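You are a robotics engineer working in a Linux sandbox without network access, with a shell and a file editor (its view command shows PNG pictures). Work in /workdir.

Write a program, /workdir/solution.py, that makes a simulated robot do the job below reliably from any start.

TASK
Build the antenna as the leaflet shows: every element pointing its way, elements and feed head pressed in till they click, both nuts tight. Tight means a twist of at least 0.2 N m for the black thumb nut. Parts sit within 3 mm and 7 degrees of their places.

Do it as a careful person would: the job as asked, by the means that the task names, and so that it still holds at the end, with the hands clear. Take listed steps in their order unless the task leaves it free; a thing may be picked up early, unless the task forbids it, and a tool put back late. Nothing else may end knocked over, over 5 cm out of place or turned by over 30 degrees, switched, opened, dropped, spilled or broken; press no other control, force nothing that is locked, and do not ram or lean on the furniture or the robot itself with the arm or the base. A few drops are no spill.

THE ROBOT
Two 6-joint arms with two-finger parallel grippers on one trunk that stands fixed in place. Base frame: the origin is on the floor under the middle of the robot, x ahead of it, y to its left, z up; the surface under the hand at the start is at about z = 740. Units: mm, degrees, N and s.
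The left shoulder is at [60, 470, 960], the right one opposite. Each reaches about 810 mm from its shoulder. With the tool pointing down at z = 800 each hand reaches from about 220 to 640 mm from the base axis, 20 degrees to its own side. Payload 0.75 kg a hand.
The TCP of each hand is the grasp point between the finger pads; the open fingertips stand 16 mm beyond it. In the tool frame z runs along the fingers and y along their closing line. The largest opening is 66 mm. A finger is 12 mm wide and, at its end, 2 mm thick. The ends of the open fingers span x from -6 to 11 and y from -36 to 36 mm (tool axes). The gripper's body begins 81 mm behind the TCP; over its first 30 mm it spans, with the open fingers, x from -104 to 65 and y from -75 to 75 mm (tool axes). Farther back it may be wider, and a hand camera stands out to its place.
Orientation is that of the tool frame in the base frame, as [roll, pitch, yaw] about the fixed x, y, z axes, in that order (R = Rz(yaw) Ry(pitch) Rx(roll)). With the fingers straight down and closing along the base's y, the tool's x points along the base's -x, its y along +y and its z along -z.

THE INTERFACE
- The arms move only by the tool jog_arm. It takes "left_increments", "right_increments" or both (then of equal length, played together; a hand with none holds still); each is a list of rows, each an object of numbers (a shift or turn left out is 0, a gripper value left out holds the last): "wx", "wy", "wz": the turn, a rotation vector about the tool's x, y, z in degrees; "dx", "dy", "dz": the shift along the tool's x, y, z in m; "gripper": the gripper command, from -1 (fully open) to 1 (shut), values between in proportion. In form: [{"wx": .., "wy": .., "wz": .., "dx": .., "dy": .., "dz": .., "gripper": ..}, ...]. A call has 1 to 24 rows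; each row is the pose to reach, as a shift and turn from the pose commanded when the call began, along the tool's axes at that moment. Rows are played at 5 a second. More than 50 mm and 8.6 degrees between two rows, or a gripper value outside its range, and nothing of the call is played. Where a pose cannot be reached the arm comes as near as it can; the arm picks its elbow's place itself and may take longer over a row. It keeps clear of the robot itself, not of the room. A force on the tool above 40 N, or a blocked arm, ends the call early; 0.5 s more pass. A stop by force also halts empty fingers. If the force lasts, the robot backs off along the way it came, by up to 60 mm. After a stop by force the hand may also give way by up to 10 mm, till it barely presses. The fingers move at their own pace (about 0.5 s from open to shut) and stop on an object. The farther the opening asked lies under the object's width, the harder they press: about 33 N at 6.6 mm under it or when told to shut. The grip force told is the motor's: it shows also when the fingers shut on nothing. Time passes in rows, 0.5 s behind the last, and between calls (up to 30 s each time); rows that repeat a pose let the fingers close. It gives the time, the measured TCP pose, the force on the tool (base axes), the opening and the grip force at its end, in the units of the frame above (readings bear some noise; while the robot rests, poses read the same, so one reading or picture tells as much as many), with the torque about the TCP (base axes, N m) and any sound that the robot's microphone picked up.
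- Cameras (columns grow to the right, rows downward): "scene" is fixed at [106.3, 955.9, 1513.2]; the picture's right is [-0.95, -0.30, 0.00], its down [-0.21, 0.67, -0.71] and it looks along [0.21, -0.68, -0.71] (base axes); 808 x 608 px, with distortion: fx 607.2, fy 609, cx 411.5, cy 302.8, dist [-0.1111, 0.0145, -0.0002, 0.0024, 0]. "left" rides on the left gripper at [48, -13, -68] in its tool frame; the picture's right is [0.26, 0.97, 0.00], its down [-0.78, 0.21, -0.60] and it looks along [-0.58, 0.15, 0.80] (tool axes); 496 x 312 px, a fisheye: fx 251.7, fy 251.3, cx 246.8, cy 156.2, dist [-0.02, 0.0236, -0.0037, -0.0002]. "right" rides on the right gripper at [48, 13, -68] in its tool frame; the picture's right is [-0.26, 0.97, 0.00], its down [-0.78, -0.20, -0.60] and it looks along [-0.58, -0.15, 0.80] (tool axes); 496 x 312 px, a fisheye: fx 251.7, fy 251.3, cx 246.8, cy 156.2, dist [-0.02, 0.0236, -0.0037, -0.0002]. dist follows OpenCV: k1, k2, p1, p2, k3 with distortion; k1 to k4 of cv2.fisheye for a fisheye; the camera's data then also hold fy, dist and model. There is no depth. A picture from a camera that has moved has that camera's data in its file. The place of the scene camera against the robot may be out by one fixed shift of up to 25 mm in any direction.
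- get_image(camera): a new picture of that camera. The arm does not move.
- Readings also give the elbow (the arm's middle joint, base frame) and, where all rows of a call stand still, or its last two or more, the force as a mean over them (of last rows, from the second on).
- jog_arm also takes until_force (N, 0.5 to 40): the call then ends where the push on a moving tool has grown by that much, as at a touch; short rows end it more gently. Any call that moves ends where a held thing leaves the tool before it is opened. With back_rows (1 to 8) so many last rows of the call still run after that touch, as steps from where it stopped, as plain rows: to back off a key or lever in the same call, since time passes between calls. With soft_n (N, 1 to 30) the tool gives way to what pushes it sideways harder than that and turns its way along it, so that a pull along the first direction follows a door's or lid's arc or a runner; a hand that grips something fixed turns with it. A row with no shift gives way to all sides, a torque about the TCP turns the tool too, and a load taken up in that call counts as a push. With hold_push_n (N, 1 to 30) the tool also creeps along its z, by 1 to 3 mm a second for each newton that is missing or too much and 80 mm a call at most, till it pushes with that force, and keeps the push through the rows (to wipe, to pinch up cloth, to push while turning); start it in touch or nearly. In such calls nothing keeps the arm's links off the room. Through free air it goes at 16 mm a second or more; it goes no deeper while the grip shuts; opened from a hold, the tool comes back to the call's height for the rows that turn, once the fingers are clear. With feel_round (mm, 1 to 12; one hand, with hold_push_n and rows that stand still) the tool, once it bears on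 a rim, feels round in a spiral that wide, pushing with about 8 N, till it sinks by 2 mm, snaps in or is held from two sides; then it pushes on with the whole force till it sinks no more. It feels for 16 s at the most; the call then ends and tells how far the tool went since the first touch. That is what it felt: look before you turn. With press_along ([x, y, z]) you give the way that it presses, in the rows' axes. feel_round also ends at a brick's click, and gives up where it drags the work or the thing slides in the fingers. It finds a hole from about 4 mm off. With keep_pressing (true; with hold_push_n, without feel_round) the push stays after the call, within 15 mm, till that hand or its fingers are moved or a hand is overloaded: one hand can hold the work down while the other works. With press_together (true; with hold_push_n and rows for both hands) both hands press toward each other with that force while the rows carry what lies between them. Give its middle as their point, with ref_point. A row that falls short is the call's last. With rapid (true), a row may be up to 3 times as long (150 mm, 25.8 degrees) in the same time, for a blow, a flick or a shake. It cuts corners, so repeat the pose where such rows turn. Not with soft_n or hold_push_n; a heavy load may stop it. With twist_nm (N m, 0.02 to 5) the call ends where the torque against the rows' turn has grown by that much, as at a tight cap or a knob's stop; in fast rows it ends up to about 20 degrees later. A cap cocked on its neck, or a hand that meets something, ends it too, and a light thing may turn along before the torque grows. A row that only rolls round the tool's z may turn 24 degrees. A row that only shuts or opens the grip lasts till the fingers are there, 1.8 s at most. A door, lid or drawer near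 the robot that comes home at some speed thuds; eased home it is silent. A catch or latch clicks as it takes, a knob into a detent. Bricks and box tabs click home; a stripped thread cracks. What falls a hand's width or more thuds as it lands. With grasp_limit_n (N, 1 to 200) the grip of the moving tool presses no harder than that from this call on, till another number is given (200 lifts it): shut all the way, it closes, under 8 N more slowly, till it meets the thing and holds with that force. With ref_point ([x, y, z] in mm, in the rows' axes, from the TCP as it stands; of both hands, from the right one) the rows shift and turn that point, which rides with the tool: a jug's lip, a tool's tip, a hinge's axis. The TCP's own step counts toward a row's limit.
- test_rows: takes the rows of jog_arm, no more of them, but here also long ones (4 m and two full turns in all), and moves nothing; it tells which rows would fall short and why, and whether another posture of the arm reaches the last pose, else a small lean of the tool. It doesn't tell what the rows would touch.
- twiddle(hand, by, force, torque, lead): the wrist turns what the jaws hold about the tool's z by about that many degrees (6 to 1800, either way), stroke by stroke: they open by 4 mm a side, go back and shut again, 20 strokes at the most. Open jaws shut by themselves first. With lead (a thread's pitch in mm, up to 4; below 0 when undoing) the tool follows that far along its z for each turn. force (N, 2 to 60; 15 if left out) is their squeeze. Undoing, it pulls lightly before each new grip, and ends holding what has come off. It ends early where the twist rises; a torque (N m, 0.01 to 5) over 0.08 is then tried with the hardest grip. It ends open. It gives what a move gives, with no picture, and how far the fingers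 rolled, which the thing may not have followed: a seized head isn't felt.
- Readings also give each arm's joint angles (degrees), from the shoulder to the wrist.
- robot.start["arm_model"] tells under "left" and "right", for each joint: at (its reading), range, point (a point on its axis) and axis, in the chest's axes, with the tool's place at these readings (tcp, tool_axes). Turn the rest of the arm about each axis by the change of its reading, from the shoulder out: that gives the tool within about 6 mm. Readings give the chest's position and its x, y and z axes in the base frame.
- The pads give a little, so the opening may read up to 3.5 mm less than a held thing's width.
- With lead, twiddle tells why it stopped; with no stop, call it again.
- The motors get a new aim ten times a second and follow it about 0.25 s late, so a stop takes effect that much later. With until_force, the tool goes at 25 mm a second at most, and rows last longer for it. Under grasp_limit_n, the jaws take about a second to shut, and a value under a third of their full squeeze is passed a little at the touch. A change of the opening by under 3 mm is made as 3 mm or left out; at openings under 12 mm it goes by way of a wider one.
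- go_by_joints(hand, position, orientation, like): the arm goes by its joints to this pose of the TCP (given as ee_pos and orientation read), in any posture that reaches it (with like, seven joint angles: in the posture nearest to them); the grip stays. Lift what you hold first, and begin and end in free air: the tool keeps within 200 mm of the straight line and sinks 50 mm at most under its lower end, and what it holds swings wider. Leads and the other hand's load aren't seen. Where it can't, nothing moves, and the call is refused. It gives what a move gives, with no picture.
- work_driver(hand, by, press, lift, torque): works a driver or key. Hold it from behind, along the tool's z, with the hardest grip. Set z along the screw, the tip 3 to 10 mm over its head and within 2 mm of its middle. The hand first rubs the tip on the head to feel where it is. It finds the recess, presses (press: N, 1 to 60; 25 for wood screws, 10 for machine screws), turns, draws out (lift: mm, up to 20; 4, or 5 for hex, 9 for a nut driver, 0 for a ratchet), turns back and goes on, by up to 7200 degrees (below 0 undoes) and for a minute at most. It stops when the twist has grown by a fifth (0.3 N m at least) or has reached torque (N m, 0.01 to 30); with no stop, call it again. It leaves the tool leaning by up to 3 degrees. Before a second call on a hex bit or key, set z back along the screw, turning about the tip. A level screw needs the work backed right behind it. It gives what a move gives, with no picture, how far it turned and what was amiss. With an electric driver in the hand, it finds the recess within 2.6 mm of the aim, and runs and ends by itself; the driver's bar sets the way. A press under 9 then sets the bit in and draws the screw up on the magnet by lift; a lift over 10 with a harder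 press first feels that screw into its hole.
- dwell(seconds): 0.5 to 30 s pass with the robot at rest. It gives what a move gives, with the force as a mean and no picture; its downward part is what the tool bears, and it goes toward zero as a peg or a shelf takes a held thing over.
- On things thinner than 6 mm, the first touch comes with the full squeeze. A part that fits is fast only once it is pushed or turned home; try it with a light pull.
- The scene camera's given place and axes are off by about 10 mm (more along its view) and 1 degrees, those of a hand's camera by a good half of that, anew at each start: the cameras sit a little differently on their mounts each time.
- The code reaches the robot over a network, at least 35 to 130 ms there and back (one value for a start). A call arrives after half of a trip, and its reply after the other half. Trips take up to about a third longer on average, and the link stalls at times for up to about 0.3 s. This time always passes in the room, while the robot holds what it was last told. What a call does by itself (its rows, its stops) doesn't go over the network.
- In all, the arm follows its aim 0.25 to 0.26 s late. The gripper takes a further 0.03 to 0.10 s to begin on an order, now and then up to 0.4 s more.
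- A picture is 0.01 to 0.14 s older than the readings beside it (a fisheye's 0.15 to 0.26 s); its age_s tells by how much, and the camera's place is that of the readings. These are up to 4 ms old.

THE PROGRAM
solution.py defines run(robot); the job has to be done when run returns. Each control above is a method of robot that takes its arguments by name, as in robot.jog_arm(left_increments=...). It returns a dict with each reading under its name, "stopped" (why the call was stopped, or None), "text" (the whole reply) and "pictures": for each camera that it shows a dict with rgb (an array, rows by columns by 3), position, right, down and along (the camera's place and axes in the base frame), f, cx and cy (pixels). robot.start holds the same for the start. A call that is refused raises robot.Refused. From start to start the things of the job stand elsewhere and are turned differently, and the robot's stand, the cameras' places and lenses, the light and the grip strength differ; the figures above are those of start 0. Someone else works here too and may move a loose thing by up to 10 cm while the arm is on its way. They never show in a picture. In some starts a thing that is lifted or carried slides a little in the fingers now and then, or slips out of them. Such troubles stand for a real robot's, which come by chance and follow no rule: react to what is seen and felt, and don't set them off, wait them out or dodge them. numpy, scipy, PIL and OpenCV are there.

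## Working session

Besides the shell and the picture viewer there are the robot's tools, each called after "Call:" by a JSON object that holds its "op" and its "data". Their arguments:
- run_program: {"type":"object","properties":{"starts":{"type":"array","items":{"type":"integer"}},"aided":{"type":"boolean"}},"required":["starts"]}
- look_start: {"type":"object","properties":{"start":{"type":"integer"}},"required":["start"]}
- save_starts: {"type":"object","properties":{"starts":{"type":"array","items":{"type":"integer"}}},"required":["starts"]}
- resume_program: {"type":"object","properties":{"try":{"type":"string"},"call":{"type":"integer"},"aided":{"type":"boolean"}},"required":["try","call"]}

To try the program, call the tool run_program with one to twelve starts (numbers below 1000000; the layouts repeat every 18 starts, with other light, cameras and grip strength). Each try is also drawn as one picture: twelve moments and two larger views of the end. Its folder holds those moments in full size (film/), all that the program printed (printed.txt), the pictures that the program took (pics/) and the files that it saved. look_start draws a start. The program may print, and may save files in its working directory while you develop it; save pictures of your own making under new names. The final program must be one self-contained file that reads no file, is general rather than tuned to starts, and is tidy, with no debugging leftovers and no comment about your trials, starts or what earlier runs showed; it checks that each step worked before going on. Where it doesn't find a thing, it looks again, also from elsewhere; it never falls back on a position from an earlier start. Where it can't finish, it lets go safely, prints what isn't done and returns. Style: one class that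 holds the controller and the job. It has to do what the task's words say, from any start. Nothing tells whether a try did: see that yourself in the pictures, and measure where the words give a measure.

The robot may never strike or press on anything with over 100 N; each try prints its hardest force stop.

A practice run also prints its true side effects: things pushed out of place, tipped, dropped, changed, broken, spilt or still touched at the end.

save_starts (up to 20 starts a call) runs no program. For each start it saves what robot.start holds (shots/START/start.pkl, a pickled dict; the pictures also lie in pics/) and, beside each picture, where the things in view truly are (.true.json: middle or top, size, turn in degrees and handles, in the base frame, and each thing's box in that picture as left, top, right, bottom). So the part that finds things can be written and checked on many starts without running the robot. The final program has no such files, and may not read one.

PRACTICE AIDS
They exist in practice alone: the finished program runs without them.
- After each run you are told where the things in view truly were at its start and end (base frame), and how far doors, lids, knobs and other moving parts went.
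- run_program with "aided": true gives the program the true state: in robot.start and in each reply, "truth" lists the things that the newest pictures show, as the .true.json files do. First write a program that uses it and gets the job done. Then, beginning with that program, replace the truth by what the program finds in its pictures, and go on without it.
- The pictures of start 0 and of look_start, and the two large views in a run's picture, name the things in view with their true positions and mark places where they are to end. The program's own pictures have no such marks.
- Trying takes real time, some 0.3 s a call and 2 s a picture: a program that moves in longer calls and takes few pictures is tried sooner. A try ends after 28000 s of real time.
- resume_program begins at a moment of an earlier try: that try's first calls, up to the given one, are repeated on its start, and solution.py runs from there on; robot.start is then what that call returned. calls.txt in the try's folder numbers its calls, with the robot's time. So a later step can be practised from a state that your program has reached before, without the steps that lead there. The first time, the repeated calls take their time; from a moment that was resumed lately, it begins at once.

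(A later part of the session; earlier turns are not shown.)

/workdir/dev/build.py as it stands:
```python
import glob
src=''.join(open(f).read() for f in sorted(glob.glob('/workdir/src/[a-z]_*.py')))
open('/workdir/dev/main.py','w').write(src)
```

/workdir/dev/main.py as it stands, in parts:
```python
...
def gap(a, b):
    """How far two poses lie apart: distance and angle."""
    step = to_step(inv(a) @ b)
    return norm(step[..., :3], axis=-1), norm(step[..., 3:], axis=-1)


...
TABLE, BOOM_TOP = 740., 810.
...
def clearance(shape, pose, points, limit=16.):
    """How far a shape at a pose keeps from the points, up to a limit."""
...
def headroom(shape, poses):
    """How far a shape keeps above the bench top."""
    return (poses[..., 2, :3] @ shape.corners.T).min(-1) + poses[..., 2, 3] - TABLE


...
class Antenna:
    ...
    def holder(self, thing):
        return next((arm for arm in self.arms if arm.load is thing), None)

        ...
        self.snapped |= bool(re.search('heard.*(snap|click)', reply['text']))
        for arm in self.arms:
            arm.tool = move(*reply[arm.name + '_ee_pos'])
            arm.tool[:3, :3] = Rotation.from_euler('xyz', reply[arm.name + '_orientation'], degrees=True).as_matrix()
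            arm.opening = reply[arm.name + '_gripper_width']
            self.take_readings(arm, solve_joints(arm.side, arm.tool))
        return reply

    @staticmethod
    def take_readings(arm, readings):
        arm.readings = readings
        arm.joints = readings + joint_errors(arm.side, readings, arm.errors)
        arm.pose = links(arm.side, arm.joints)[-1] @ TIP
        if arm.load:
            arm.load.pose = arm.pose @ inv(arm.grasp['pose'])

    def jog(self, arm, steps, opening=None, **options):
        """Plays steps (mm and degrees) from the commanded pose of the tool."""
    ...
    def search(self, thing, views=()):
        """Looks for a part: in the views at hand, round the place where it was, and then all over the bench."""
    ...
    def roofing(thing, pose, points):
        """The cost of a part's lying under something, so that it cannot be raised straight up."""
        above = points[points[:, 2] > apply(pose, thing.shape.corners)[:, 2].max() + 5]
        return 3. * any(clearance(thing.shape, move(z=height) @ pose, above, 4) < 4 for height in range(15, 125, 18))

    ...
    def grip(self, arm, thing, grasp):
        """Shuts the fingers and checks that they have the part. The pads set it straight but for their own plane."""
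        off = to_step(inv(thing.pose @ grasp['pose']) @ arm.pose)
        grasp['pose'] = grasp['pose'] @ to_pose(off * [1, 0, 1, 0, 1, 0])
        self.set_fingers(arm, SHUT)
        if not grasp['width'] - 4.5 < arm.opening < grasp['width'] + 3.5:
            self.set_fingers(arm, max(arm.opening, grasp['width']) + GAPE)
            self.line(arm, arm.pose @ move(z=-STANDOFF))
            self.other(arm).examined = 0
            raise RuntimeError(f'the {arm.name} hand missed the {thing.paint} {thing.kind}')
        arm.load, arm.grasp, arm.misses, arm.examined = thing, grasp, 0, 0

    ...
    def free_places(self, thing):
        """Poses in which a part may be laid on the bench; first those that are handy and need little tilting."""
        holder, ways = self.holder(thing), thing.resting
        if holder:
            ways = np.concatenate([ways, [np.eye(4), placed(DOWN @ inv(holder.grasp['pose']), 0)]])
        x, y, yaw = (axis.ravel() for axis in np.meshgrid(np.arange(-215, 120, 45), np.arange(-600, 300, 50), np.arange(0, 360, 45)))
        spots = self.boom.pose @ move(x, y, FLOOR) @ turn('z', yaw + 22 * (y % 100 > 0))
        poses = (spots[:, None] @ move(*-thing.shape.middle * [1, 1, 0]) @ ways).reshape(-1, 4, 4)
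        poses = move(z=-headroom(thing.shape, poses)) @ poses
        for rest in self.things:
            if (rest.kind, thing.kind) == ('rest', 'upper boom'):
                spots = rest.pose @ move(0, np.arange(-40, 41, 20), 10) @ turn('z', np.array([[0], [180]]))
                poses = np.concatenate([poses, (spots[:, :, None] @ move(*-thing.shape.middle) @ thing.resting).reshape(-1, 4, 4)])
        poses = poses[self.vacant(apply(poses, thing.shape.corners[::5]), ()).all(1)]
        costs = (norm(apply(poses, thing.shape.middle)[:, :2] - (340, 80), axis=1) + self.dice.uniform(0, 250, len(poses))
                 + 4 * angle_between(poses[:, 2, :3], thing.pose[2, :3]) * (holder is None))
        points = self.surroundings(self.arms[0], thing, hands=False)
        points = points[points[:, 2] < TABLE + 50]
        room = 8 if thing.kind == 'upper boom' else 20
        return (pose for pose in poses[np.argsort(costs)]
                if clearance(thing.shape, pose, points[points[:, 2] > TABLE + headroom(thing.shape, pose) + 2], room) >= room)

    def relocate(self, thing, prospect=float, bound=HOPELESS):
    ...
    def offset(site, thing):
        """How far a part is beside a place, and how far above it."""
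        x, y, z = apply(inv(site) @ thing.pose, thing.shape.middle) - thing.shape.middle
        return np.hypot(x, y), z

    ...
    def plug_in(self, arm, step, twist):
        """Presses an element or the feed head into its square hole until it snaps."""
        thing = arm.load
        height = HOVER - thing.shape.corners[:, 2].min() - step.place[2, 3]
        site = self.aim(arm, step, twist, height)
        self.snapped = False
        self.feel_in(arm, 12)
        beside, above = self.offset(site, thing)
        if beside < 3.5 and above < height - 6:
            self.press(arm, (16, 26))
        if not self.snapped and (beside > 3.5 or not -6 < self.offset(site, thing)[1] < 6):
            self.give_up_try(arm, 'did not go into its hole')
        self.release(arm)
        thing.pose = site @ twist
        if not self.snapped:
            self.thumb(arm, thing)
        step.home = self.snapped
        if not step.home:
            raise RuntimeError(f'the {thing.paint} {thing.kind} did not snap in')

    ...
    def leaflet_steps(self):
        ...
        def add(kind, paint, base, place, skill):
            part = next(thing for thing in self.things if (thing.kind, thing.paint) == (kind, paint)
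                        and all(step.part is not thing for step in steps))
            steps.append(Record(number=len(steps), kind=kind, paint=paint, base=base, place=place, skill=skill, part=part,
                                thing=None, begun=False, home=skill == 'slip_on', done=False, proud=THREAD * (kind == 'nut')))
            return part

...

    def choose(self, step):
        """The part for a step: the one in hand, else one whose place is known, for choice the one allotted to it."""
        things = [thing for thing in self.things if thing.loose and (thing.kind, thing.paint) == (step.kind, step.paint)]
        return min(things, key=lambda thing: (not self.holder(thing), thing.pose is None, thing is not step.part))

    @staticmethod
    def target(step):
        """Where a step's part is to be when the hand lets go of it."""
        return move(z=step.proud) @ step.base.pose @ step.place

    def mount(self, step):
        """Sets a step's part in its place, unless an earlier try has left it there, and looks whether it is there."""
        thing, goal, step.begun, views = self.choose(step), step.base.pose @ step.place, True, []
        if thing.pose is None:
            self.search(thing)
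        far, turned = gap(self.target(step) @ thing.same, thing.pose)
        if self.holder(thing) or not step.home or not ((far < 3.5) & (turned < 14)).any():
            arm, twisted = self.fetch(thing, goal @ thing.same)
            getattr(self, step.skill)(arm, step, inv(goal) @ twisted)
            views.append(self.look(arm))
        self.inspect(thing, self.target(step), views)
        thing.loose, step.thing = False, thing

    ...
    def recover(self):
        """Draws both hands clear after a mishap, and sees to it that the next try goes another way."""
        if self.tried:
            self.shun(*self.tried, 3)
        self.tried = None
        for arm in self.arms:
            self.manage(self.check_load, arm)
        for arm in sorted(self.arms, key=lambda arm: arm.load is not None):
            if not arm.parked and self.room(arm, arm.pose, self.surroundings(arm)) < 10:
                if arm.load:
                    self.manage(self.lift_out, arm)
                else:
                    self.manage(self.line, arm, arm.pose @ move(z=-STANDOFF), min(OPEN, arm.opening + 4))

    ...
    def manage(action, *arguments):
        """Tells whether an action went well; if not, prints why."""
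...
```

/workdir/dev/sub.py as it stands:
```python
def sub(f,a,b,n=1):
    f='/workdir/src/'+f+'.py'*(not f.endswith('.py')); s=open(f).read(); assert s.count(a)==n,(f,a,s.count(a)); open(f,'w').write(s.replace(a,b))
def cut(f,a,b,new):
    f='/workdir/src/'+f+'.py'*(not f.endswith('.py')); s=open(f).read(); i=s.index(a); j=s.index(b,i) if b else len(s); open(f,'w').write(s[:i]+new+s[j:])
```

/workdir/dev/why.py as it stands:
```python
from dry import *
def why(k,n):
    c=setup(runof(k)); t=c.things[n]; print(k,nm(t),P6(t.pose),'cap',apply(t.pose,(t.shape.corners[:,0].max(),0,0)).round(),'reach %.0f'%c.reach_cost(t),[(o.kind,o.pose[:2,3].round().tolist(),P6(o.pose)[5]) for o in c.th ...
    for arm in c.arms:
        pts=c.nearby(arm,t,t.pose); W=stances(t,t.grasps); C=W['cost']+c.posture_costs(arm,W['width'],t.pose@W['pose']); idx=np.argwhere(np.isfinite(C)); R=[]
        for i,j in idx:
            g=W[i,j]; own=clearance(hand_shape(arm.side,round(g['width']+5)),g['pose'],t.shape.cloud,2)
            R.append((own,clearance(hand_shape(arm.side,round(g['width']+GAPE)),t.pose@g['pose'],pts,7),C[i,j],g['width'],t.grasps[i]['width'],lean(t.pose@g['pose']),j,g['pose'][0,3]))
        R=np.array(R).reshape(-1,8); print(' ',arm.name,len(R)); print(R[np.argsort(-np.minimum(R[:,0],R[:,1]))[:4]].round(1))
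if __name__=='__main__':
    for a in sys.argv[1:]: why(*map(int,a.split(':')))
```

```bash
cd /workdir/dev; export OMP_NUM_THREADS=1 OPENBLAS_NUM_THREADS=1; cat > ed.py <<'E'
from sub import *
sub('k_skill','''        points = points[points[:, 2] < TABLE + 50]
        room = 8 if thing.kind == 'upper boom' else 20
        return (pose for pose in poses[np.argsort(costs)]
                if clearance(thing.shape, pose, points[points[:, 2] > TABLE + headroom(thing.shape, pose) + 2], room) >= room)
''','''        low, room = points[points[:, 2] < TABLE + 50], 8 if thing.kind == 'upper boom' else 20
        return (pose for pose in poses[np.argsort(costs)]
                if clearance(thing.shape, pose, low[low[:, 2] > TABLE + headroom(thing.shape, pose) + 2], room) >= room
                and not self.roofing(thing, pose, points))
''')
sub('k_skill',"arm.load, arm.grasp, arm.misses, arm.examined = thing, grasp, 0, 0","arm.load, arm.grasp, arm.misses, arm.examined, self.snapped = thing, grasp, 0, 0, False")
sub('k_skill','''        step.home = self.snapped
        if not step.home:
''','''        if not self.snapped:
''')
sub('l_job',"thing=None, begun=False, home=skill == 'slip_on', done=False,","thing=None, begun=False, done=False,")
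cut('l_job',"    def choose(self, step):","    @staticmethod\n    def target",'''    def choose(self, step):
        """The part for a step: the one in hand or at the place, else a known one, for choice the one allotted to the step.
        Both of two like parts are sought first, as a lost one may be at the place."""
        things = [thing for thing in self.things if thing.loose and (thing.kind, thing.paint) == (step.kind, step.paint)]
        for thing in things:
            if thing.pose is None:
                self.manage(self.search, thing)
        things = [thing for thing in things if thing.pose is not None]
        if not things:
            raise RuntimeError(f'there is no {step.paint} {step.kind} at hand')
        return min(things, key=lambda thing: (not self.holder(thing), self.offset(self.target(step), thing)[0] > 12,
                                              thing is not step.part))

''')
sub('l_job','''        thing, goal, step.begun, views = self.choose(step), step.base.pose @ step.place, True, []
        if thing.pose is None:
            self.search(thing)
        far, turned = gap(self.target(step) @ thing.same, thing.pose)
        if self.holder(thing) or not step.home or not ((far < 3.5) & (turned < 14)).any():
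''','''        thing, goal, step.begun, views = self.choose(step), step.base.pose @ step.place, True, []
        far, turned = gap(self.target(step) @ thing.same, thing.pose)
        there = ((far < 3.5) & (turned < 14)).any() and (self.snapped or step.skill == 'slip_on')
        if self.holder(thing) or not there:
''')
sub('l_job','''            self.manage(self.check_load, arm)
        for arm in sorted''','''            self.manage(self.check_load, arm)
            if arm.load and self.snapped:
                self.manage(self.release, arm)
        for arm in sorted''')
E
python3 ed.py; python3 build.py; python3 nf.py 035_start51 69 9 2>&1 | tail -1 | cut -c1-300; grep -n "home" main.py | head
```

```text
  laid green element9 [357.2, 239.9, 754.0, 0.0, -0.0, -67.9]
```

```bash
cd /workdir/dev; export OMP_NUM_THREADS=1 OPENBLAS_NUM_THREADS=1; cat > ed.py <<'E'
from sub import *
sub('l_job','''            if thing.pose is None:
                self.manage(self.search, thing)
''','''            if thing.pose is None and not any(map(self.holder, things)):
                self.manage(self.search, thing)
''')
E
python3 ed.py; python3 build.py; sed -n '/def sight_boom/,/def find_fixtures/p' main.py; timeout 400 python3 kdry.py 3 2>&1 | tail -5
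```

```text
    def sight_boom(self, view):
        """Finds the lower boom in a view and takes that into the calibration."""
        arm, boom = self.arms[view.side < 0], self.boom
        reach = 40 if not arm.sightings else 24 if len(arm.sightings) < 4 else 12
        swing = slide(self.pose_view(view), boom.shape, boom.pose, reach)[1]
        result = fit([view], boom.shape, view.pose @ swing @ inv(view.pose) @ boom.pose, [10, 10, 10, 3, 3, 3],
                     reaches=(7, 5, 3, 2, 1.5))
        if result.score > .45 and result.count > 110:
            root = np.linalg.cholesky(result.knowledge + 1e-6 * np.eye(6)).T
            arm.sightings.append((view.readings, inv(view.pose) @ result.pose, root))
            boom.pose = calibrate(self.arms, boom.pose)

    def seat_camera(self, arm, views):
        """Finds how a camera sits on its hand, from what stays the same in its views: the open fingers."""
        still = Record(**vars(views[0]))
        still.image, still.gain = (np.median([getattr(view, name) for view in views], 0).astype(np.float32)
                                   for name in ('image', 'gain'))
        still.pose = arm.mount
        mount, score = find_mount(still, arm.opening)
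        if score > .6:
            arm.mount, arm.gain, arm.masks = mount, still.gain, {}
        return score > .6

    def find_lower_boom(self):
        """Looks along the bench from above until the colour bands of the lower boom show.
        Its stand is toward the back, while the upper boom, which looks much the same, may lie before it."""
        left, views, finds = self.arms[0], [], []
        for x, y, yaw in ((380, 200, 0), (380, 330, 0), (360, 80, 0), (420, 460, 0), (480, 260, 20), (300, 260, -20)):
            self.travel(left, move(x, y, TABLE + 250) @ turn('z', yaw) @ DOWN, OPEN)
            views.append(self.look(left))
            pose, bands = band_pose(views[-1:], BOOM_TOP, lambda poses: poses[:, 1, 1] > .95)
            finds.append((bands + min(0, pose[0, 3] - 420) / 15, pose))
            score, pose = max(finds, key=lambda find: find[0])
            if len(views) > 1 and score > 6:
                self.boom.pose = pose
                return views
        raise RuntimeError('the lower boom is not to be seen')

    def calibrate_arms(self):
        """Shows the lower boom to each hand's camera from several sides, and learns how arms and cameras are off."""
        for arm in self.arms:
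            arm.errors, arm.sightings = USUAL_ERRORS, []
        self.park(self.arms[1])
        views = self.find_lower_boom()
        slants = ((0, 0, 0, 250), (0, 15, 25, 200), (70, 0, -15, 210), (165, 25, 0, 240), (-65, -10, 0, 210), (-15, -30, 0, 200),
                  (0, -10, -30, 200))
        for arm, places in zip(self.arms, ((150, 230, 200, 150, 70, 110, 60), (250, 270, 240, 260, 290, 230, 280))):
            for attempt in range(3):
                for place, (yaw, pitch, roll, reach) in zip(places, slants):
                    like = turn('y', pitch) @ turn('x', roll * arm.side * -1) @ turn('z', yaw * arm.side + 20 * attempt) @ DOWN
                    views += self.look_at([arm], apply(self.boom.pose, (0, -place, 0)), reach + 25, like)
                own = [view for view in views if view.side == arm.side]
                arm.sightings = []
                if self.seat_camera(arm, own):
                    for view in own:
                        self.sight_boom(view)
                if len(arm.sightings) >= 5:
                    break
            else:
                raise RuntimeError(f'the {arm.name} camera does not make out the lower boom')
        return views

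    def stations(self, yaw=0.):
        """Views that cover the bench, one after the other."""
        for row, y in enumerate(np.linspace(BENCH[1][1] - 90, BENCH[1][0] + 90, 7)):
            for x in (-150, 90)[::1 if row % 2 else -1]:
                target = apply(self.boom.pose, (x, y, FLOOR))
                yield from self.look_at(self.arms, target, 320, turn('z', yaw) @ DOWN)

    def find_fixtures(self, views):
  laid brass spacer14 [372.1, 116.6, 750.0, 0.0, 0.0, 67.1]
  laid yellow element6 [511.8, 519.1, 747.3, -90.0, 2.4, 112.1]
  laid white feed head19 [334.0, -86.3, 751.0, -157.1, 90.0, 0.0]
The antenna is built.
  91s
```

Call:
{"op": "run_program", "data": {"starts": [54,55,56,57,58,59,60,61,62,63,64,65]}}

```text
start 54: the program ran to its end; ended at 2620 s after 1264 calls; force stops 0; side effects: none; picture: runs/036_start54/film.png
truly, at the start (base frame, mm): upper boom middle [268.0, 174.0, 758.0], turned -90.0 degrees; red antenna element middle [568.0, 428.0, 747.0], turned 74.0 degrees; red antenna element middle [595.0, -278.0, 747.0], turned -4.0 degrees; orange antenna element middle [579.0, 236.0, 747.0], turned 180.0 degrees; orange antenna element middle [404.0, -77.0, 761.0], turned 89.0 degrees; yellow antenna element middle [206.0, 367.0, 747.0], turned -98.0 degrees; yellow antenna element middle [494.0, 118.0, 752.0], turned -75.0 degrees; green antenna element middle [369.0, 593.0, 747.0], turned -87.0 degrees; green antenna element middle [431.0, -7.0, 747.0], turned -158.0 degrees; blue antenna element middle [543.0, 315.0, 747.0], turned 141.0 degrees; blue antenna element middle [315.0, -173.0, 747.0], turned -91.0 degrees; purple antenna element middle [248.0, 598.0, 748.0], turned -170.0 degrees; purple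 antenna element middle [589.0, 21.0, 748.0], turned -87.0 degrees; brass spacer middle [258.0, 646.0, 750.0], turned -179.0 degrees; white spacer middle [352.0, 327.0, 750.0], turned 5.0 degrees; black thumb nut middle [260.0, -161.0, 756.0], turned 130.0 degrees
truly, at the end (base frame, mm): upper boom middle [450.0, 190.0, 840.0], turned -90.0 degrees; red antenna element middle [520.0, 326.0, 812.0], turned -89.0 degrees; red antenna element middle [380.0, 325.0, 852.0], turned 90.0 degrees; orange antenna element middle [392.0, 268.0, 812.0], turned 90.0 degrees; orange antenna element middle [508.0, 268.0, 852.0], turned -90.0 degrees; yellow antenna element middle [403.0, 216.0, 852.0], turned 91.0 degrees; yellow antenna element middle [498.0, 217.0, 812.0], turned -90.0 degrees; green antenna element middle [489.0, 171.0, 852.0], turned -90.0 degrees; green antenna element middle [411.0, 171.0, 812.0], turned 90.0 degrees; blue antenna element middle [482.0, 129.0, 812.0], turned -90.0 degrees; blue antenna element middle [419.0, 129.0, 852.0], turned 90.0 degrees; purple antenna element middle [476.0, 89.0, 852.0], turned -90.0 degrees; purple antenna element middle [425.0, 89.0, 812.0], turned 90.0 degrees; black thumb nut middle [450.0, 364.0, 858.0], turned 108.0 degrees; black thumb nut middle [450.0, 52.0, 858.0], turned -124.0 degrees; feed head middle [451.0, 13.0, 856.0], turned 180.0 degrees

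start 55: the program ran to its end; ended at 2771 s after 1352 calls; force stops 0; side effects: none; picture: runs/036_start55/film.png
truly, at the start (base frame, mm): upper boom middle [253.0, 264.0, 758.0], turned -94.0 degrees; red antenna element middle [391.0, 365.0, 747.0], turned 81.0 degrees; red antenna element middle [580.0, 53.0, 747.0], turned 6.0 degrees; orange antenna element middle [545.0, 524.0, 747.0], turned 91.0 degrees; orange antenna element middle [514.0, 143.0, 747.0], turned 86.0 degrees; yellow antenna element middle [410.0, 787.0, 747.0], turned 161.0 degrees; yellow antenna element middle [611.0, -137.0, 747.0], turned -28.0 degrees; green antenna element middle [353.0, 501.0, 747.0], turned 13.0 degrees; green antenna element middle [343.0, 64.0, 747.0], turned 154.0 degrees; blue antenna element middle [705.0, 652.0, 747.0], turned 109.0 degrees; blue antenna element middle [275.0, -145.0, 747.0], turned -9.0 degrees; purple antenna element middle [604.0, 679.0, 748.0], turned -140.0 degrees; purple antenna element middle [587.0, 163.0, 748.0], turned -160.0 degrees; brass spacer middle [590.0, 421.0, 750.0], turned -57.0 degrees; white spacer middle [570.0, 342.0, 750.0], turned 159.0 degrees; black thumb nut middle [440.0, 87.0, 748.0], turned -77.0 degrees
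truly, at the end (base frame, mm): upper boom middle [450.0, 290.0, 840.0], turned -90.0 degrees; red antenna element middle [521.0, 425.0, 812.0], turned -90.0 degrees; red antenna element middle [380.0, 425.0, 852.0], turned 90.0 degrees; orange antenna element middle [508.0, 368.0, 852.0], turned -90.0 degrees; orange antenna element middle [392.0, 368.0, 812.0], turned 90.0 degrees; yellow antenna element middle [403.0, 318.0, 852.0], turned 88.0 degrees; yellow antenna element middle [498.0, 317.0, 812.0], turned -90.0 degrees; green antenna element middle [411.0, 271.0, 812.0], turned 90.0 degrees; green antenna element middle [489.0, 271.0, 852.0], turned -90.0 degrees; blue antenna element middle [481.0, 229.0, 812.0], turned -90.0 degrees; blue antenna element middle [419.0, 229.0, 852.0], turned 90.0 degrees; purple antenna element middle [476.0, 189.0, 852.0], turned -90.0 degrees; purple antenna element middle [424.0, 189.0, 812.0], turned 90.0 degrees; brass spacer middle [450.0, 464.0, 820.0], turned -91.0 degrees; black thumb nut middle [450.0, 464.0, 858.0], turned 115.0 degrees; black thumb nut middle [450.0, 152.0, 858.0], turned -99.0 degrees

start 56: the program ran to its end; ended at 2487 s after 1228 calls; force stops 0; side effects: none; picture: runs/036_start56/film.png
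truly, at the start (base frame, mm): upper boom middle [426.0, 198.0, 758.0], turned 177.0 degrees; red antenna element middle [668.0, 585.0, 747.0], turned 72.0 degrees; red antenna element middle [311.0, -206.0, 747.0], turned -179.0 degrees; orange antenna element middle [397.0, 458.0, 761.0], turned 90.0 degrees; orange antenna element middle [331.0, -19.0, 761.0], turned 83.0 degrees; yellow antenna element middle [472.0, 348.0, 752.0], turned 86.0 degrees; yellow antenna element middle [569.0, 76.0, 747.0], turned -155.0 degrees; green antenna element middle [389.0, 684.0, 747.0], turned 67.0 degrees; green antenna element middle [328.0, -303.0, 747.0], turned -12.0 degrees; blue antenna element middle [594.0, 281.0, 747.0], turned -99.0 degrees; blue antenna element middle [580.0, -35.0, 747.0], turned -128.0 degrees; purple antenna element middle [602.0, 408.0, 748.0], turned -56.0 degrees; purple antenna element middle [648.0, -148.0, 748.0], turned -24.0 degrees; brass spacer middle [384.0, 513.0, 750.0], turned 78.0 degrees; white spacer middle [283.0, 338.0, 750.0], turned -104.0 degrees; black thumb nut middle [576.0, -236.0, 748.0], turned 167.0 degrees
truly, at the end (base frame, mm): upper boom middle [450.0, 190.0, 840.0], turned -90.0 degrees; red antenna element middle [521.0, 325.0, 812.0], turned -90.0 degrees; red antenna element middle [380.0, 325.0, 852.0], turned 90.0 degrees; orange antenna element middle [392.0, 268.0, 812.0], turned 90.0 degrees; orange antenna element middle [508.0, 268.0, 852.0], turned -90.0 degrees; yellow antenna element middle [403.0, 217.0, 852.0], turned 90.0 degrees; yellow antenna element middle [497.0, 218.0, 812.0], turned -89.0 degrees; green antenna element middle [489.0, 171.0, 852.0], turned -90.0 degrees;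 green antenna element middle [411.0, 171.0, 812.0], turned 90.0 degrees; blue antenna element middle [482.0, 129.0, 812.0], turned -90.0 degrees; blue antenna element middle [419.0, 129.0, 852.0], turned 90.0 degrees; purple antenna element middle [425.0, 89.0, 812.0], turned 90.0 degrees; purple antenna element middle [476.0, 89.0, 852.0], turned -90.0 degrees; white spacer middle [450.0, 52.0, 820.0], turned 31.0 degrees; black thumb nut middle [450.0, 52.0, 858.0], turned -163.0 degrees; feed head middle [450.0, 13.0, 856.0], turned 180.0 degrees

start 57: the program ran to its end; ended at 2763 s after 1488 calls; force stops 2, the hardest at 40 N; side effects: none; picture: runs/036_start57/film.png
truly, at the start (base frame, mm): upper boom middle [296.0, 211.0, 750.0], turned 90.0 degrees; red antenna element middle [511.0, 422.0, 747.0], turned -18.0 degrees; red antenna element middle [585.0, -113.0, 747.0], turned -13.0 degrees; orange antenna element middle [388.0, 221.0, 751.0], turned 108.0 degrees; orange antenna element middle [318.0, -284.0, 747.0], turned -78.0 degrees; yellow antenna element middle [575.0, 238.0, 747.0], turned -55.0 degrees; yellow antenna element middle [547.0, 29.0, 747.0], turned 156.0 degrees; green antenna element middle [282.0, 645.0, 747.0], turned 171.0 degrees; green antenna element middle [637.0, -243.0, 747.0], turned 168.0 degrees; blue antenna element middle [567.0, 576.0, 747.0], turned -100.0 degrees; blue antenna element middle [269.0, -24.0, 753.0], turned 103.0 degrees; purple antenna element middle [333.0, 468.0, 761.0], turned -119.0 degrees; purple antenna element middle [336.0, -151.0, 748.0], turned -163.0 degrees; brass spacer middle [327.0, 229.0, 750.0], turned -158.0 degrees; white spacer middle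 [643.0, 504.0, 750.0], turned 16.0 degrees; black thumb nut middle [227.0, 32.0, 748.0], turned -136.0 degrees
truly, at the end (base frame, mm): upper boom middle [450.0, 190.0, 840.0], turned -90.0 degrees; red antenna element middle [521.0, 325.0, 812.0], turned -90.0 degrees; red antenna element middle [380.0, 325.0, 852.0], turned 90.0 degrees; orange antenna element middle [392.0, 268.0, 812.0], turned 90.0 degrees; orange antenna element middle [508.0, 268.0, 852.0], turned -90.0 degrees; yellow antenna element middle [498.0, 217.0, 812.0], turned -90.0 degrees; yellow antenna element middle [403.0, 217.0, 852.0], turned 90.0 degrees; green antenna element middle [411.0, 171.0, 812.0], turned 90.0 degrees; green antenna element middle [489.0, 171.0, 852.0], turned -89.0 degrees; blue antenna element middle [419.0, 129.0, 852.0], turned 90.0 degrees; blue antenna element middle [481.0, 129.0, 812.0], turned -91.0 degrees; purple antenna element middle [425.0, 89.0, 812.0], turned 90.0 degrees; purple antenna element middle [476.0, 89.0, 852.0], turned -90.0 degrees; brass spacer middle [451.0, 364.0, 820.0], turned 118.0 degrees; white spacer middle [450.0, 52.0, 820.0], turned 30.0 degrees; black thumb nut middle [450.0, 364.0, 858.0], turned 115.0 degrees
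/workdir/dev/main.py:2082: UserWarning: Gimbal lock detected. Setting third angle to zero since it is not possible to uniquely determine all angles.
  self.relocate(thing, lambda: self.foresee(step), HOPELESS if self.holder(thing) else self.foresee(step) - 2)

start 58: the program ran to its end; ended at 2565 s after 1304 calls; force stops 1, the hardest at 40 N; side effects: none; picture: runs/036_start58/film.png
truly, at the start (base frame, mm): upper boom middle [249.0, 164.0, 758.0], turned -88.0 degrees; red antenna element middle [432.0, 412.0, 747.0], turned -177.0 degrees; red antenna element middle [468.0, -253.0, 747.0], turned 164.0 degrees; orange antenna element middle [653.0, 560.0, 747.0], turned -106.0 degrees; orange antenna element middle [569.0, -106.0, 747.0], turned -24.0 degrees; yellow antenna element middle [589.0, 279.0, 747.0], turned 49.0 degrees; yellow antenna element middle [513.0, -175.0, 761.0], turned -90.0 degrees; green antenna element middle [551.0, 510.0, 747.0], turned -70.0 degrees; green antenna element middle [577.0, 80.0, 747.0], turned 50.0 degrees; blue antenna element middle [334.0, 548.0, 747.0], turned -67.0 degrees; blue antenna element middle [393.0, -5.0, 747.0], turned 72.0 degrees; purple antenna element middle [413.0, 659.0, 748.0], turned -153.0 degrees; purple antenna element middle [327.0, -178.0, 748.0], turned 76.0 degrees; brass spacer middle [200.0, 458.0, 750.0], turned -90.0 degrees; white spacer middle [351.0, 219.0, 750.0], turned 168.0 degrees; black thumb nut middle [296.0, -23.0, 748.0], turned -79.0 degrees
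truly, at the end (base frame, mm): upper boom middle [450.0, 190.0, 840.0], turned -90.0 degrees; red antenna element middle [520.0, 326.0, 812.0], turned -89.0 degrees; red antenna element middle [379.0, 325.0, 852.0], turned 90.0 degrees; orange antenna element middle [508.0, 268.0, 852.0], turned -90.0 degrees; orange antenna element middle [392.0, 268.0, 812.0], turned 90.0 degrees; yellow antenna element middle [497.0, 217.0, 812.0], turned -90.0 degrees; yellow antenna element middle [402.0, 216.0, 852.0], turned 90.0 degrees; green antenna element middle [489.0, 171.0, 852.0], turned -90.0 degrees; green antenna element middle [411.0, 171.0, 812.0], turned 90.0 degrees; blue antenna element middle [418.0, 128.0, 852.0], turned 91.0 degrees; blue antenna element middle [481.0, 129.0, 812.0], turned -89.0 degrees; purple antenna element middle [424.0, 89.0, 812.0], turned 90.0 degrees; purple antenna element middle [475.0, 89.0, 852.0], turned -90.0 degrees; white spacer middle [450.0, 52.0, 820.0], turned 60.0 degrees; black thumb nut middle [450.0, 364.0, 858.0], turned 113.0 degrees; black thumb nut middle [450.0, 52.0, 858.0], turned -107.0 degrees

start 59: the program ran to its end; ended at 3051 s after 1547 calls; force stops 0; side effects: none; picture: runs/036_start59/film.png
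truly, at the start (base frame, mm): upper boom middle [230.0, 169.0, 758.0], turned -84.0 degrees; red antenna element middle [601.0, 573.0, 747.0], turned 120.0 degrees; red antenna element middle [570.0, -71.0, 747.0], turned 21.0 degrees; orange antenna element middle [570.0, 448.0, 747.0], turned -4.0 degrees; orange antenna element middle [367.0, -75.0, 761.0], turned 90.0 degrees; yellow antenna element middle [559.0, 366.0, 747.0], turned -160.0 degrees; yellow antenna element middle [452.0, -1.0, 747.0], turned 160.0 degrees; green antenna element middle [325.0, 499.0, 747.0], turned -84.0 degrees; green antenna element middle [497.0, -275.0, 747.0], turned -71.0 degrees; blue antenna element middle [366.0, 184.0, 747.0], turned 17.0 degrees; blue antenna element middle [393.0, -296.0, 747.0], turned -122.0 degrees; purple antenna element middle [320.0, 373.0, 748.0], turned -4.0 degrees; purple antenna element middle [644.0, -202.0, 748.0], turned -13.0 degrees; brass spacer middle [377.0, 536.0, 750.0], turned 89.0 degrees; white spacer middle [291.0, 247.0, 750.0], turned -79.0 degrees; black thumb nut middle [202.0, -134.0, 748.0], turned -94.0 degrees
truly, at the end (base frame, mm): upper boom middle [450.0, 190.0, 840.0], turned -90.0 degrees; red antenna element middle [521.0, 325.0, 812.0], turned -90.0 degrees; red antenna element middle [380.0, 325.0, 852.0], turned 90.0 degrees; orange antenna element middle [508.0, 268.0, 852.0], turned -90.0 degrees; orange antenna element middle [392.0, 268.0, 812.0], turned 90.0 degrees; yellow antenna element middle [403.0, 217.0, 852.0], turned 90.0 degrees; yellow antenna element middle [498.0, 217.0, 812.0], turned -90.0 degrees; green antenna element middle [411.0, 171.0, 812.0], turned 90.0 degrees; green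 antenna element middle [489.0, 170.0, 852.0], turned -91.0 degrees; blue antenna element middle [482.0, 129.0, 812.0], turned -90.0 degrees; blue antenna element middle [419.0, 129.0, 852.0], turned 90.0 degrees; purple antenna element middle [424.0, 89.0, 812.0], turned 90.0 degrees; feed head middle [450.0, 13.0, 857.0], turned 0.0 degrees; spacer board middle [255.0, 500.0, 750.0], turned -90.0 degrees; element holder middle [445.0, 525.0, 751.0], turned -90.0 degrees; nut board middle [312.0, -193.0, 744.0], turned -92.0 degrees

start 60: the program ran to its end; ended at 1111 s after 498 calls; force stops 0; side effects: none; picture: runs/036_start60/film.png
truly, at the start (base frame, mm): upper boom middle [239.0, 223.0, 758.0], turned -86.0 degrees; red antenna element middle [363.0, 594.0, 747.0], turned 86.0 degrees; red antenna element middle [622.0, -69.0, 760.0], turned -90.0 degrees; orange antenna element middle [397.0, 205.0, 747.0], turned 92.0 degrees; orange antenna element middle [581.0, 185.0, 747.0], turned -59.0 degrees; yellow antenna element middle [562.0, 372.0, 747.0], turned 40.0 degrees; yellow antenna element middle [341.0, -144.0, 751.0], turned -78.0 degrees; green antenna element middle [335.0, 233.0, 747.0], turned -111.0 degrees; green antenna element middle [407.0, 81.0, 752.0], turned 133.0 degrees; blue antenna element middle [593.0, 492.0, 747.0], turned -95.0 degrees; blue antenna element middle [482.0, 101.0, 752.0], turned 0.0 degrees; purple antenna element middle [276.0, 620.0, 748.0], turned 97.0 degrees; purple antenna element middle [590.0, 30.0, 748.0], turned -113.0 degrees; brass spacer middle [324.0, 381.0, 750.0], turned 89.0 degrees; white spacer middle [306.0, 446.0, 750.0], turned 37.0 degrees; black thumb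 nut middle [423.0, -97.0, 748.0], turned -23.0 degrees
truly, at the end (base frame, mm): upper boom middle [239.0, 223.0, 758.0], turned -86.0 degrees; red antenna element middle [520.0, 326.0, 812.0], turned -89.0 degrees; red antenna element middle [622.0, -69.0, 760.0], turned -90.0 degrees; orange antenna element middle [544.0, 359.0, 747.0], turned -45.0 degrees; orange antenna element middle [392.0, 268.0, 812.0], turned 90.0 degrees; yellow antenna element middle [498.0, 217.0, 812.0], turned -90.0 degrees; yellow antenna element middle [341.0, -144.0, 751.0], turned -78.0 degrees; green antenna element middle [319.0, 163.0, 747.0], turned -89.0 degrees; green antenna element middle [411.0, 170.0, 812.0], turned 91.0 degrees; blue antenna element middle [593.0, 492.0, 747.0], turned -95.0 degrees; blue antenna element middle [481.0, 129.0, 812.0], turned -90.0 degrees; purple antenna element middle [276.0, 620.0, 748.0], turned 97.0 degrees; purple antenna element middle [582.0, 30.0, 748.0], turned -135.0 degrees; brass spacer middle [324.0, 381.0, 750.0], turned 89.0 degrees; white spacer middle [306.0, 446.0, 750.0], turned 37.0 degrees; black thumb nut middle [423.0, -97.0, 748.0], turned -23.0 degrees

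start 61: the program ran to its end; ended at 2489 s after 1318 calls; force stops 0; side effects: none; picture: runs/036_start61/film.png
truly, at the start (base frame, mm): upper boom middle [230.0, 69.0, 758.0], turned -90.0 degrees; red antenna element middle [536.0, 475.0, 760.0], turned -90.0 degrees; red antenna element middle [520.0, -77.0, 747.0], turned -177.0 degrees; orange antenna element middle [336.0, 251.0, 747.0], turned -48.0 degrees; orange antenna element middle [573.0, 129.0, 747.0], turned 99.0 degrees; yellow antenna element middle [513.0, 425.0, 761.0], turned -90.0 degrees; yellow antenna element middle [356.0, -107.0, 747.0], turned -180.0 degrees; green antenna element middle [546.0, 287.0, 747.0], turned 93.0 degrees; green antenna element middle [478.0, -250.0, 762.0], turned -88.0 degrees; blue antenna element middle [462.0, 564.0, 747.0], turned -14.0 degrees; blue antenna element middle [557.0, -200.0, 747.0], turned -175.0 degrees; purple antenna element middle [362.0, 553.0, 748.0], turned 53.0 degrees; purple antenna element middle [576.0, -141.0, 748.0], turned 3.0 degrees; brass spacer middle [230.0, 415.0, 750.0], turned -76.0 degrees; white spacer middle [327.0, 414.0, 758.0], turned 115.0 degrees; black thumb nut middle [370.0, 68.0, 748.0], turned -106.0 degrees
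truly, at the end (base frame, mm): upper boom middle [450.0, 90.0, 840.0], turned -90.0 degrees; red antenna element middle [380.0, 225.0, 852.0], turned 90.0 degrees; red antenna element middle [520.0, 226.0, 812.0], turned -89.0 degrees; orange antenna element middle [392.0, 168.0, 812.0], turned 90.0 degrees; yellow antenna element middle [403.0, 117.0, 852.0], turned 91.0 degrees; green antenna element middle [411.0, 71.0, 812.0], turned 90.0 degrees; green antenna element middle [490.0, 71.0, 852.0], turned -90.0 degrees; blue antenna element middle [482.0, 29.0, 812.0], turned -90.0 degrees; blue antenna element middle [419.0, 29.0, 852.0], turned 90.0 degrees; purple antenna element middle [425.0, -11.0, 812.0], turned 90.0 degrees; purple antenna element middle [476.0, -11.0, 852.0], turned -90.0 degrees; white spacer middle [450.0, -48.0, 820.0], turned 178.0 degrees; black thumb nut middle [450.0, -48.0, 858.0], turned -38.0 degrees; feed head middle [450.0, -87.0, 856.0], turned -180.0 degrees; spacer board middle [346.0, 422.0, 750.0], turned -71.0 degrees; element holder middle [444.0, 425.0, 751.0], turned -90.0 degrees

start 62: the program ran to its end; ended at 2589 s after 1294 calls; force stops 0; side effects: none; picture: runs/036_start62/film.png
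truly, at the start (base frame, mm): upper boom middle [300.0, 120.0, 758.0], turned -90.0 degrees; red antenna element middle [431.0, 576.0, 747.0], turned -6.0 degrees; red antenna element middle [586.0, -125.0, 760.0], turned -90.0 degrees; orange antenna element middle [382.0, 127.0, 747.0], turned -88.0 degrees; orange antenna element middle [381.0, -311.0, 747.0], turned -95.0 degrees; yellow antenna element middle [385.0, 245.0, 747.0], turned -124.0 degrees; yellow antenna element middle [521.0, -310.0, 747.0], turned -46.0 degrees; green antenna element middle [570.0, 626.0, 747.0], turned 48.0 degrees; green antenna element middle [609.0, 144.0, 747.0], turned 46.0 degrees; blue antenna element middle [407.0, 436.0, 747.0], turned 57.0 degrees; blue antenna element middle [551.0, 19.0, 752.0], turned 44.0 degrees; purple antenna element middle [608.0, 250.0, 748.0], turned 133.0 degrees; purple antenna element middle [657.0, -263.0, 748.0], turned 52.0 degrees; brass spacer middle [344.0, 342.0, 750.0], turned -19.0 degrees; white spacer middle [446.0, 75.0, 750.0], turned 130.0 degrees; black thumb nut middle [638.0, -72.0, 748.0], turned -29.0 degrees
truly, at the end (base frame, mm): upper boom middle [500.0, 140.0, 840.0], turned -90.0 degrees; red antenna element middle [571.0, 275.0, 812.0], turned -90.0 degrees; red antenna element middle [430.0, 276.0, 852.0], turned 90.0 degrees; orange antenna element middle [442.0, 218.0, 812.0], turned 90.0 degrees; orange antenna element middle [558.0, 218.0, 852.0], turned -90.0 degrees; yellow antenna element middle [548.0, 167.0, 812.0], turned -90.0 degrees; yellow antenna element middle [452.0, 167.0, 852.0], turned 90.0 degrees; green antenna element middle [539.0, 122.0, 852.0], turned -90.0 degrees; green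 antenna element middle [461.0, 121.0, 812.0], turned 90.0 degrees; blue antenna element middle [532.0, 79.0, 812.0], turned -90.0 degrees; blue antenna element middle [551.0, 19.0, 752.0], turned 44.0 degrees; purple antenna element middle [284.0, 570.0, 748.0], turned 156.0 degrees; purple antenna element middle [474.0, 39.0, 812.0], turned 90.0 degrees; brass spacer middle [500.0, 314.0, 820.0], turned -28.0 degrees; white spacer middle [500.0, 2.0, 820.0], turned -15.0 degrees; black thumb nut middle [500.0, 314.0, 858.0], turned -125.0 degrees

start 63: the program ran to its end; ended at 2623 s after 1351 calls; force stops 0; side effects: none; picture: runs/036_start63/film.png
truly, at the start (base frame, mm): upper boom middle [264.0, 294.0, 758.0], turned -92.0 degrees; red antenna element middle [586.0, 722.0, 747.0], turned 48.0 degrees; red antenna element middle [559.0, 15.0, 760.0], turned -91.0 degrees; orange antenna element middle [421.0, 796.0, 747.0], turned -166.0 degrees; orange antenna element middle [390.0, 18.0, 761.0], turned 89.0 degrees; yellow antenna element middle [364.0, 474.0, 747.0], turned -153.0 degrees; yellow antenna element middle [565.0, -103.0, 747.0], turned 86.0 degrees; green antenna element middle [541.0, 478.0, 747.0], turned 141.0 degrees; green antenna element middle [542.0, 103.0, 747.0], turned 141.0 degrees; blue antenna element middle [559.0, 269.0, 747.0], turned -154.0 degrees; blue antenna element middle [401.0, 258.0, 751.0], turned -142.0 degrees; purple antenna element middle [324.0, 718.0, 748.0], turned 96.0 degrees; purple antenna element middle [384.0, -118.0, 748.0], turned -78.0 degrees; brass spacer middle [314.0, 572.0, 750.0], turned 146.0 degrees; white spacer middle [361.0, 332.0, 750.0], turned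 177.0 degrees; black thumb nut middle [258.0, -48.0, 756.0], turned -177.0 degrees
truly, at the end (base frame, mm): upper boom middle [450.0, 290.0, 840.0], turned -90.0 degrees; red antenna element middle [521.0, 425.0, 812.0], turned -90.0 degrees; red antenna element middle [380.0, 424.0, 852.0], turned 90.0 degrees; orange antenna element middle [392.0, 368.0, 812.0], turned 90.0 degrees; orange antenna element middle [508.0, 368.0, 852.0], turned -90.0 degrees; yellow antenna element middle [497.0, 317.0, 812.0], turned -90.0 degrees; yellow antenna element middle [403.0, 317.0, 852.0], turned 89.0 degrees; green antenna element middle [489.0, 271.0, 852.0], turned -90.0 degrees; green antenna element middle [411.0, 271.0, 812.0], turned 90.0 degrees; blue antenna element middle [419.0, 228.0, 852.0], turned 90.0 degrees; blue antenna element middle [482.0, 229.0, 812.0], turned -90.0 degrees; purple antenna element middle [425.0, 189.0, 812.0], turned 90.0 degrees; purple antenna element middle [476.0, 188.0, 852.0], turned -90.0 degrees; brass spacer middle [451.0, 464.0, 820.0], turned 144.0 degrees; black thumb nut middle [450.0, 152.0, 858.0], turned 138.0 degrees; black thumb nut middle [450.0, 464.0, 858.0], turned -160.0 degrees

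start 64: the program ran to its end; ended at 3227 s after 1679 calls; force stops 0; side effects: antenna blue on the floor; picture: runs/036_start64/film.png
truly, at the start (base frame, mm): upper boom middle [271.0, 294.0, 756.0], turned 99.0 degrees; red antenna element middle [475.0, 816.0, 747.0], turned -171.0 degrees; red antenna element middle [570.0, 157.0, 747.0], turned 90.0 degrees; orange antenna element middle [695.0, 755.0, 747.0], turned 79.0 degrees; orange antenna element middle [613.0, 322.0, 747.0], turned 173.0 degrees; yellow antenna element middle [488.0, 559.0, 747.0], turned 7.0 degrees; yellow antenna element middle [610.0, 4.0, 747.0], turned 4.0 degrees; green antenna element middle [408.0, 432.0, 747.0], turned -54.0 degrees; green antenna element middle [402.0, -124.0, 747.0], turned -142.0 degrees; blue antenna element middle [610.0, 587.0, 747.0], turned -157.0 degrees; blue antenna element middle [291.0, -98.0, 747.0], turned -169.0 degrees; purple antenna element middle [617.0, 464.0, 748.0], turned -36.0 degrees; purple antenna element middle [406.0, 118.0, 748.0], turned 4.0 degrees; brass spacer middle [375.0, 693.0, 750.0], turned -179.0 degrees; white spacer middle [344.0, 332.0, 750.0], turned 74.0 degrees; black thumb nut middle [446.0, 317.0, 748.0], turned 15.0 degrees
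truly, at the end (base frame, mm): upper boom middle [500.0, 340.0, 840.0], turned -90.0 degrees; red antenna element middle [430.0, 476.0, 852.0], turned 90.0 degrees; red antenna element middle [570.0, 474.0, 812.0], turned -91.0 degrees; orange antenna element middle [558.0, 418.0, 852.0], turned -90.0 degrees; orange antenna element middle [442.0, 418.0, 812.0], turned 90.0 degrees; yellow antenna element middle [453.0, 367.0, 852.0], turned 90.0 degrees; yellow antenna element middle [548.0, 367.0, 812.0], turned -90.0 degrees; green antenna element middle [461.0, 321.0, 812.0], turned 90.0 degrees; green antenna element middle [539.0, 321.0, 852.0], turned -89.0 degrees; blue antenna element middle [232.0, -258.0, 7.0], turned -4.0 degrees; blue antenna element middle [532.0, 279.0, 812.0], turned -90.0 degrees; purple antenna element middle [474.0, 239.0, 812.0], turned 90.0 degrees; purple antenna element middle [406.0, 118.0, 748.0], turned 4.0 degrees; brass spacer middle [501.0, 514.0, 820.0], turned -174.0 degrees; white spacer middle [500.0, 202.0, 820.0], turned 74.0 degrees; black thumb nut middle [500.0, 202.0, 858.0], turned 45.0 degrees

start 65: the program ran to its end; ended at 2624 s after 1367 calls; force stops 0; side effects: none; picture: runs/036_start65/film.png
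truly, at the start (base frame, mm): upper boom middle [244.0, 66.0, 758.0], turned -86.0 degrees; red antenna element middle [535.0, 490.0, 760.0], turned -92.0 degrees; red antenna element middle [390.0, 116.0, 747.0], turned 75.0 degrees; orange antenna element middle [571.0, 152.0, 747.0], turned -133.0 degrees; orange antenna element middle [354.0, -259.0, 747.0], turned -83.0 degrees; yellow antenna element middle [332.0, 203.0, 747.0], turned 52.0 degrees; yellow antenna element middle [516.0, -14.0, 751.0], turned -51.0 degrees; green antenna element middle [424.0, 590.0, 747.0], turned 9.0 degrees; green antenna element middle [645.0, -140.0, 747.0], turned 160.0 degrees; blue antenna element middle [579.0, 324.0, 747.0], turned 115.0 degrees; blue antenna element middle [230.0, -208.0, 752.0], turned 31.0 degrees; purple antenna element middle [482.0, 311.0, 748.0], turned 175.0 degrees; purple antenna element middle [547.0, -237.0, 748.0], turned -24.0 degrees; brass spacer middle [403.0, 295.0, 750.0], turned 31.0 degrees; white spacer middle [512.0, 583.0, 750.0], turned 3.0 degrees; black thumb nut middle [551.0, -331.0, 748.0], turned 16.0 degrees
truly, at the end (base frame, mm): upper boom middle [450.0, 90.0, 840.0], turned -90.0 degrees; red antenna element middle [380.0, 225.0, 852.0], turned 90.0 degrees; red antenna element middle [521.0, 225.0, 812.0], turned -90.0 degrees; orange antenna element middle [392.0, 168.0, 812.0], turned 90.0 degrees; orange antenna element middle [508.0, 169.0, 852.0], turned -90.0 degrees; yellow antenna element middle [497.0, 116.0, 812.0], turned -91.0 degrees; yellow antenna element middle [403.0, 117.0, 852.0], turned 90.0 degrees; green antenna element middle [411.0, 71.0, 812.0], turned 90.0 degrees; green antenna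 element middle [489.0, 72.0, 852.0], turned -89.0 degrees; blue antenna element middle [419.0, 30.0, 852.0], turned 89.0 degrees; blue antenna element middle [482.0, 29.0, 812.0], turned -90.0 degrees; purple antenna element middle [425.0, -11.0, 812.0], turned 90.0 degrees; purple antenna element middle [476.0, -11.0, 852.0], turned -90.0 degrees; brass spacer middle [450.0, 264.0, 820.0], turned 31.0 degrees; white spacer middle [450.0, -48.0, 820.0], turned -3.0 degrees; black thumb nut middle [450.0, -48.0, 858.0], turned -62.0 degrees
```

```bash
cd /workdir/runs; for d in 036_start*; do echo "=== $d"; grep "^!!" $d/notes.txt | cut -c1-150 | uniq -c | head -14; done
```

```text
=== 036_start54
      1 !! The antenna is built.
=== 036_start55
      1 !! the brass spacer did not go on
      1 !! The antenna is built.
=== 036_start56
      1 !! the red element did not go into its hole
      1 !! the right arm was stopped: stopped in row 10 (right hand): the held thing left the tool; the commanded pose is now the measured one
      1 !! the purple element slipped out of the right hand
      1 !! The antenna is built.
=== 036_start57
      1 !! the left arm was stopped: stopped in row 6 (left hand): the held thing left the tool; the commanded pose is now the measured one
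      1 !! the orange element slipped out of the left hand
      1 !! the left hand missed the purple element
      2 !! the right arm was stopped: stopped in row 8 (right hand): the force on the tool passed its limit at 40 N (the readings are from after the stop); th
      1 !! The antenna is built.
=== 036_start58
      1 !! the left hand missed the red element
      1 !! The antenna is built.
=== 036_start59
      1 !! the white feed head has shifted in the right hand
      2 !! the white feed head did not go into its hole
      1 !! The antenna is built.
=== 036_start60
      1 !! the left hand missed the purple element
     14 !! the purple element cannot be brought to its place
      1 !! Not done: purple element, brass spacer, white spacer, many upper boom, black nut, black nut, red element, orange element, yellow element, green ele
=== 036_start61
      1 !! the right arm was stopped: stopped in row 19 (right hand): the arm was blocked (hand on something outside); the commanded pose is now the measured 
      1 !! the purple element did not go into its hole
      1 !! The antenna is built.
=== 036_start62
      1 !! the orange element did not go into its hole
      1 !! the left arm was stopped: stopped in row 2 (left hand): the held thing left the tool; the commanded pose is now the measured one
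      1 !! the yellow element did not go into its hole
     12 !! the blue element cannot be brought to its place
      1 !! Not done: blue element, purple element, white feed head
=== 036_start63
      1 !! the white feed head cannot be brought to its place
      1 !! The antenna is built.
=== 036_start64
      1 !! the right arm was stopped: stopped in row 7 (right hand): the held thing left the tool; the commanded pose is now the measured one
      1 !! the green element slipped out of the right hand
      1 !! the right arm was stopped: stopped in row 7 (right hand): the held thing left the tool; the commanded pose is now the measured one
      1 !! the green element slipped out of the right hand
      1 !! the red element did not go into its hole
      1 !! the yellow element did not go into its hole
      1 !! the left arm was stopped: stopped in row 8 (left hand): the held thing left the tool; the commanded pose is now the measured one
      1 !! the blue element slipped out of the left hand
      1 !! the blue element is not to be found
      1 !! there is no blue element at hand
      2 !! the blue element is not to be found
      1 !! there is no blue element at hand
      1 !! the blue element is not to be found
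      1 !! there is no blue element at hand
=== 036_start65
      1 !! The antenna is built.
```

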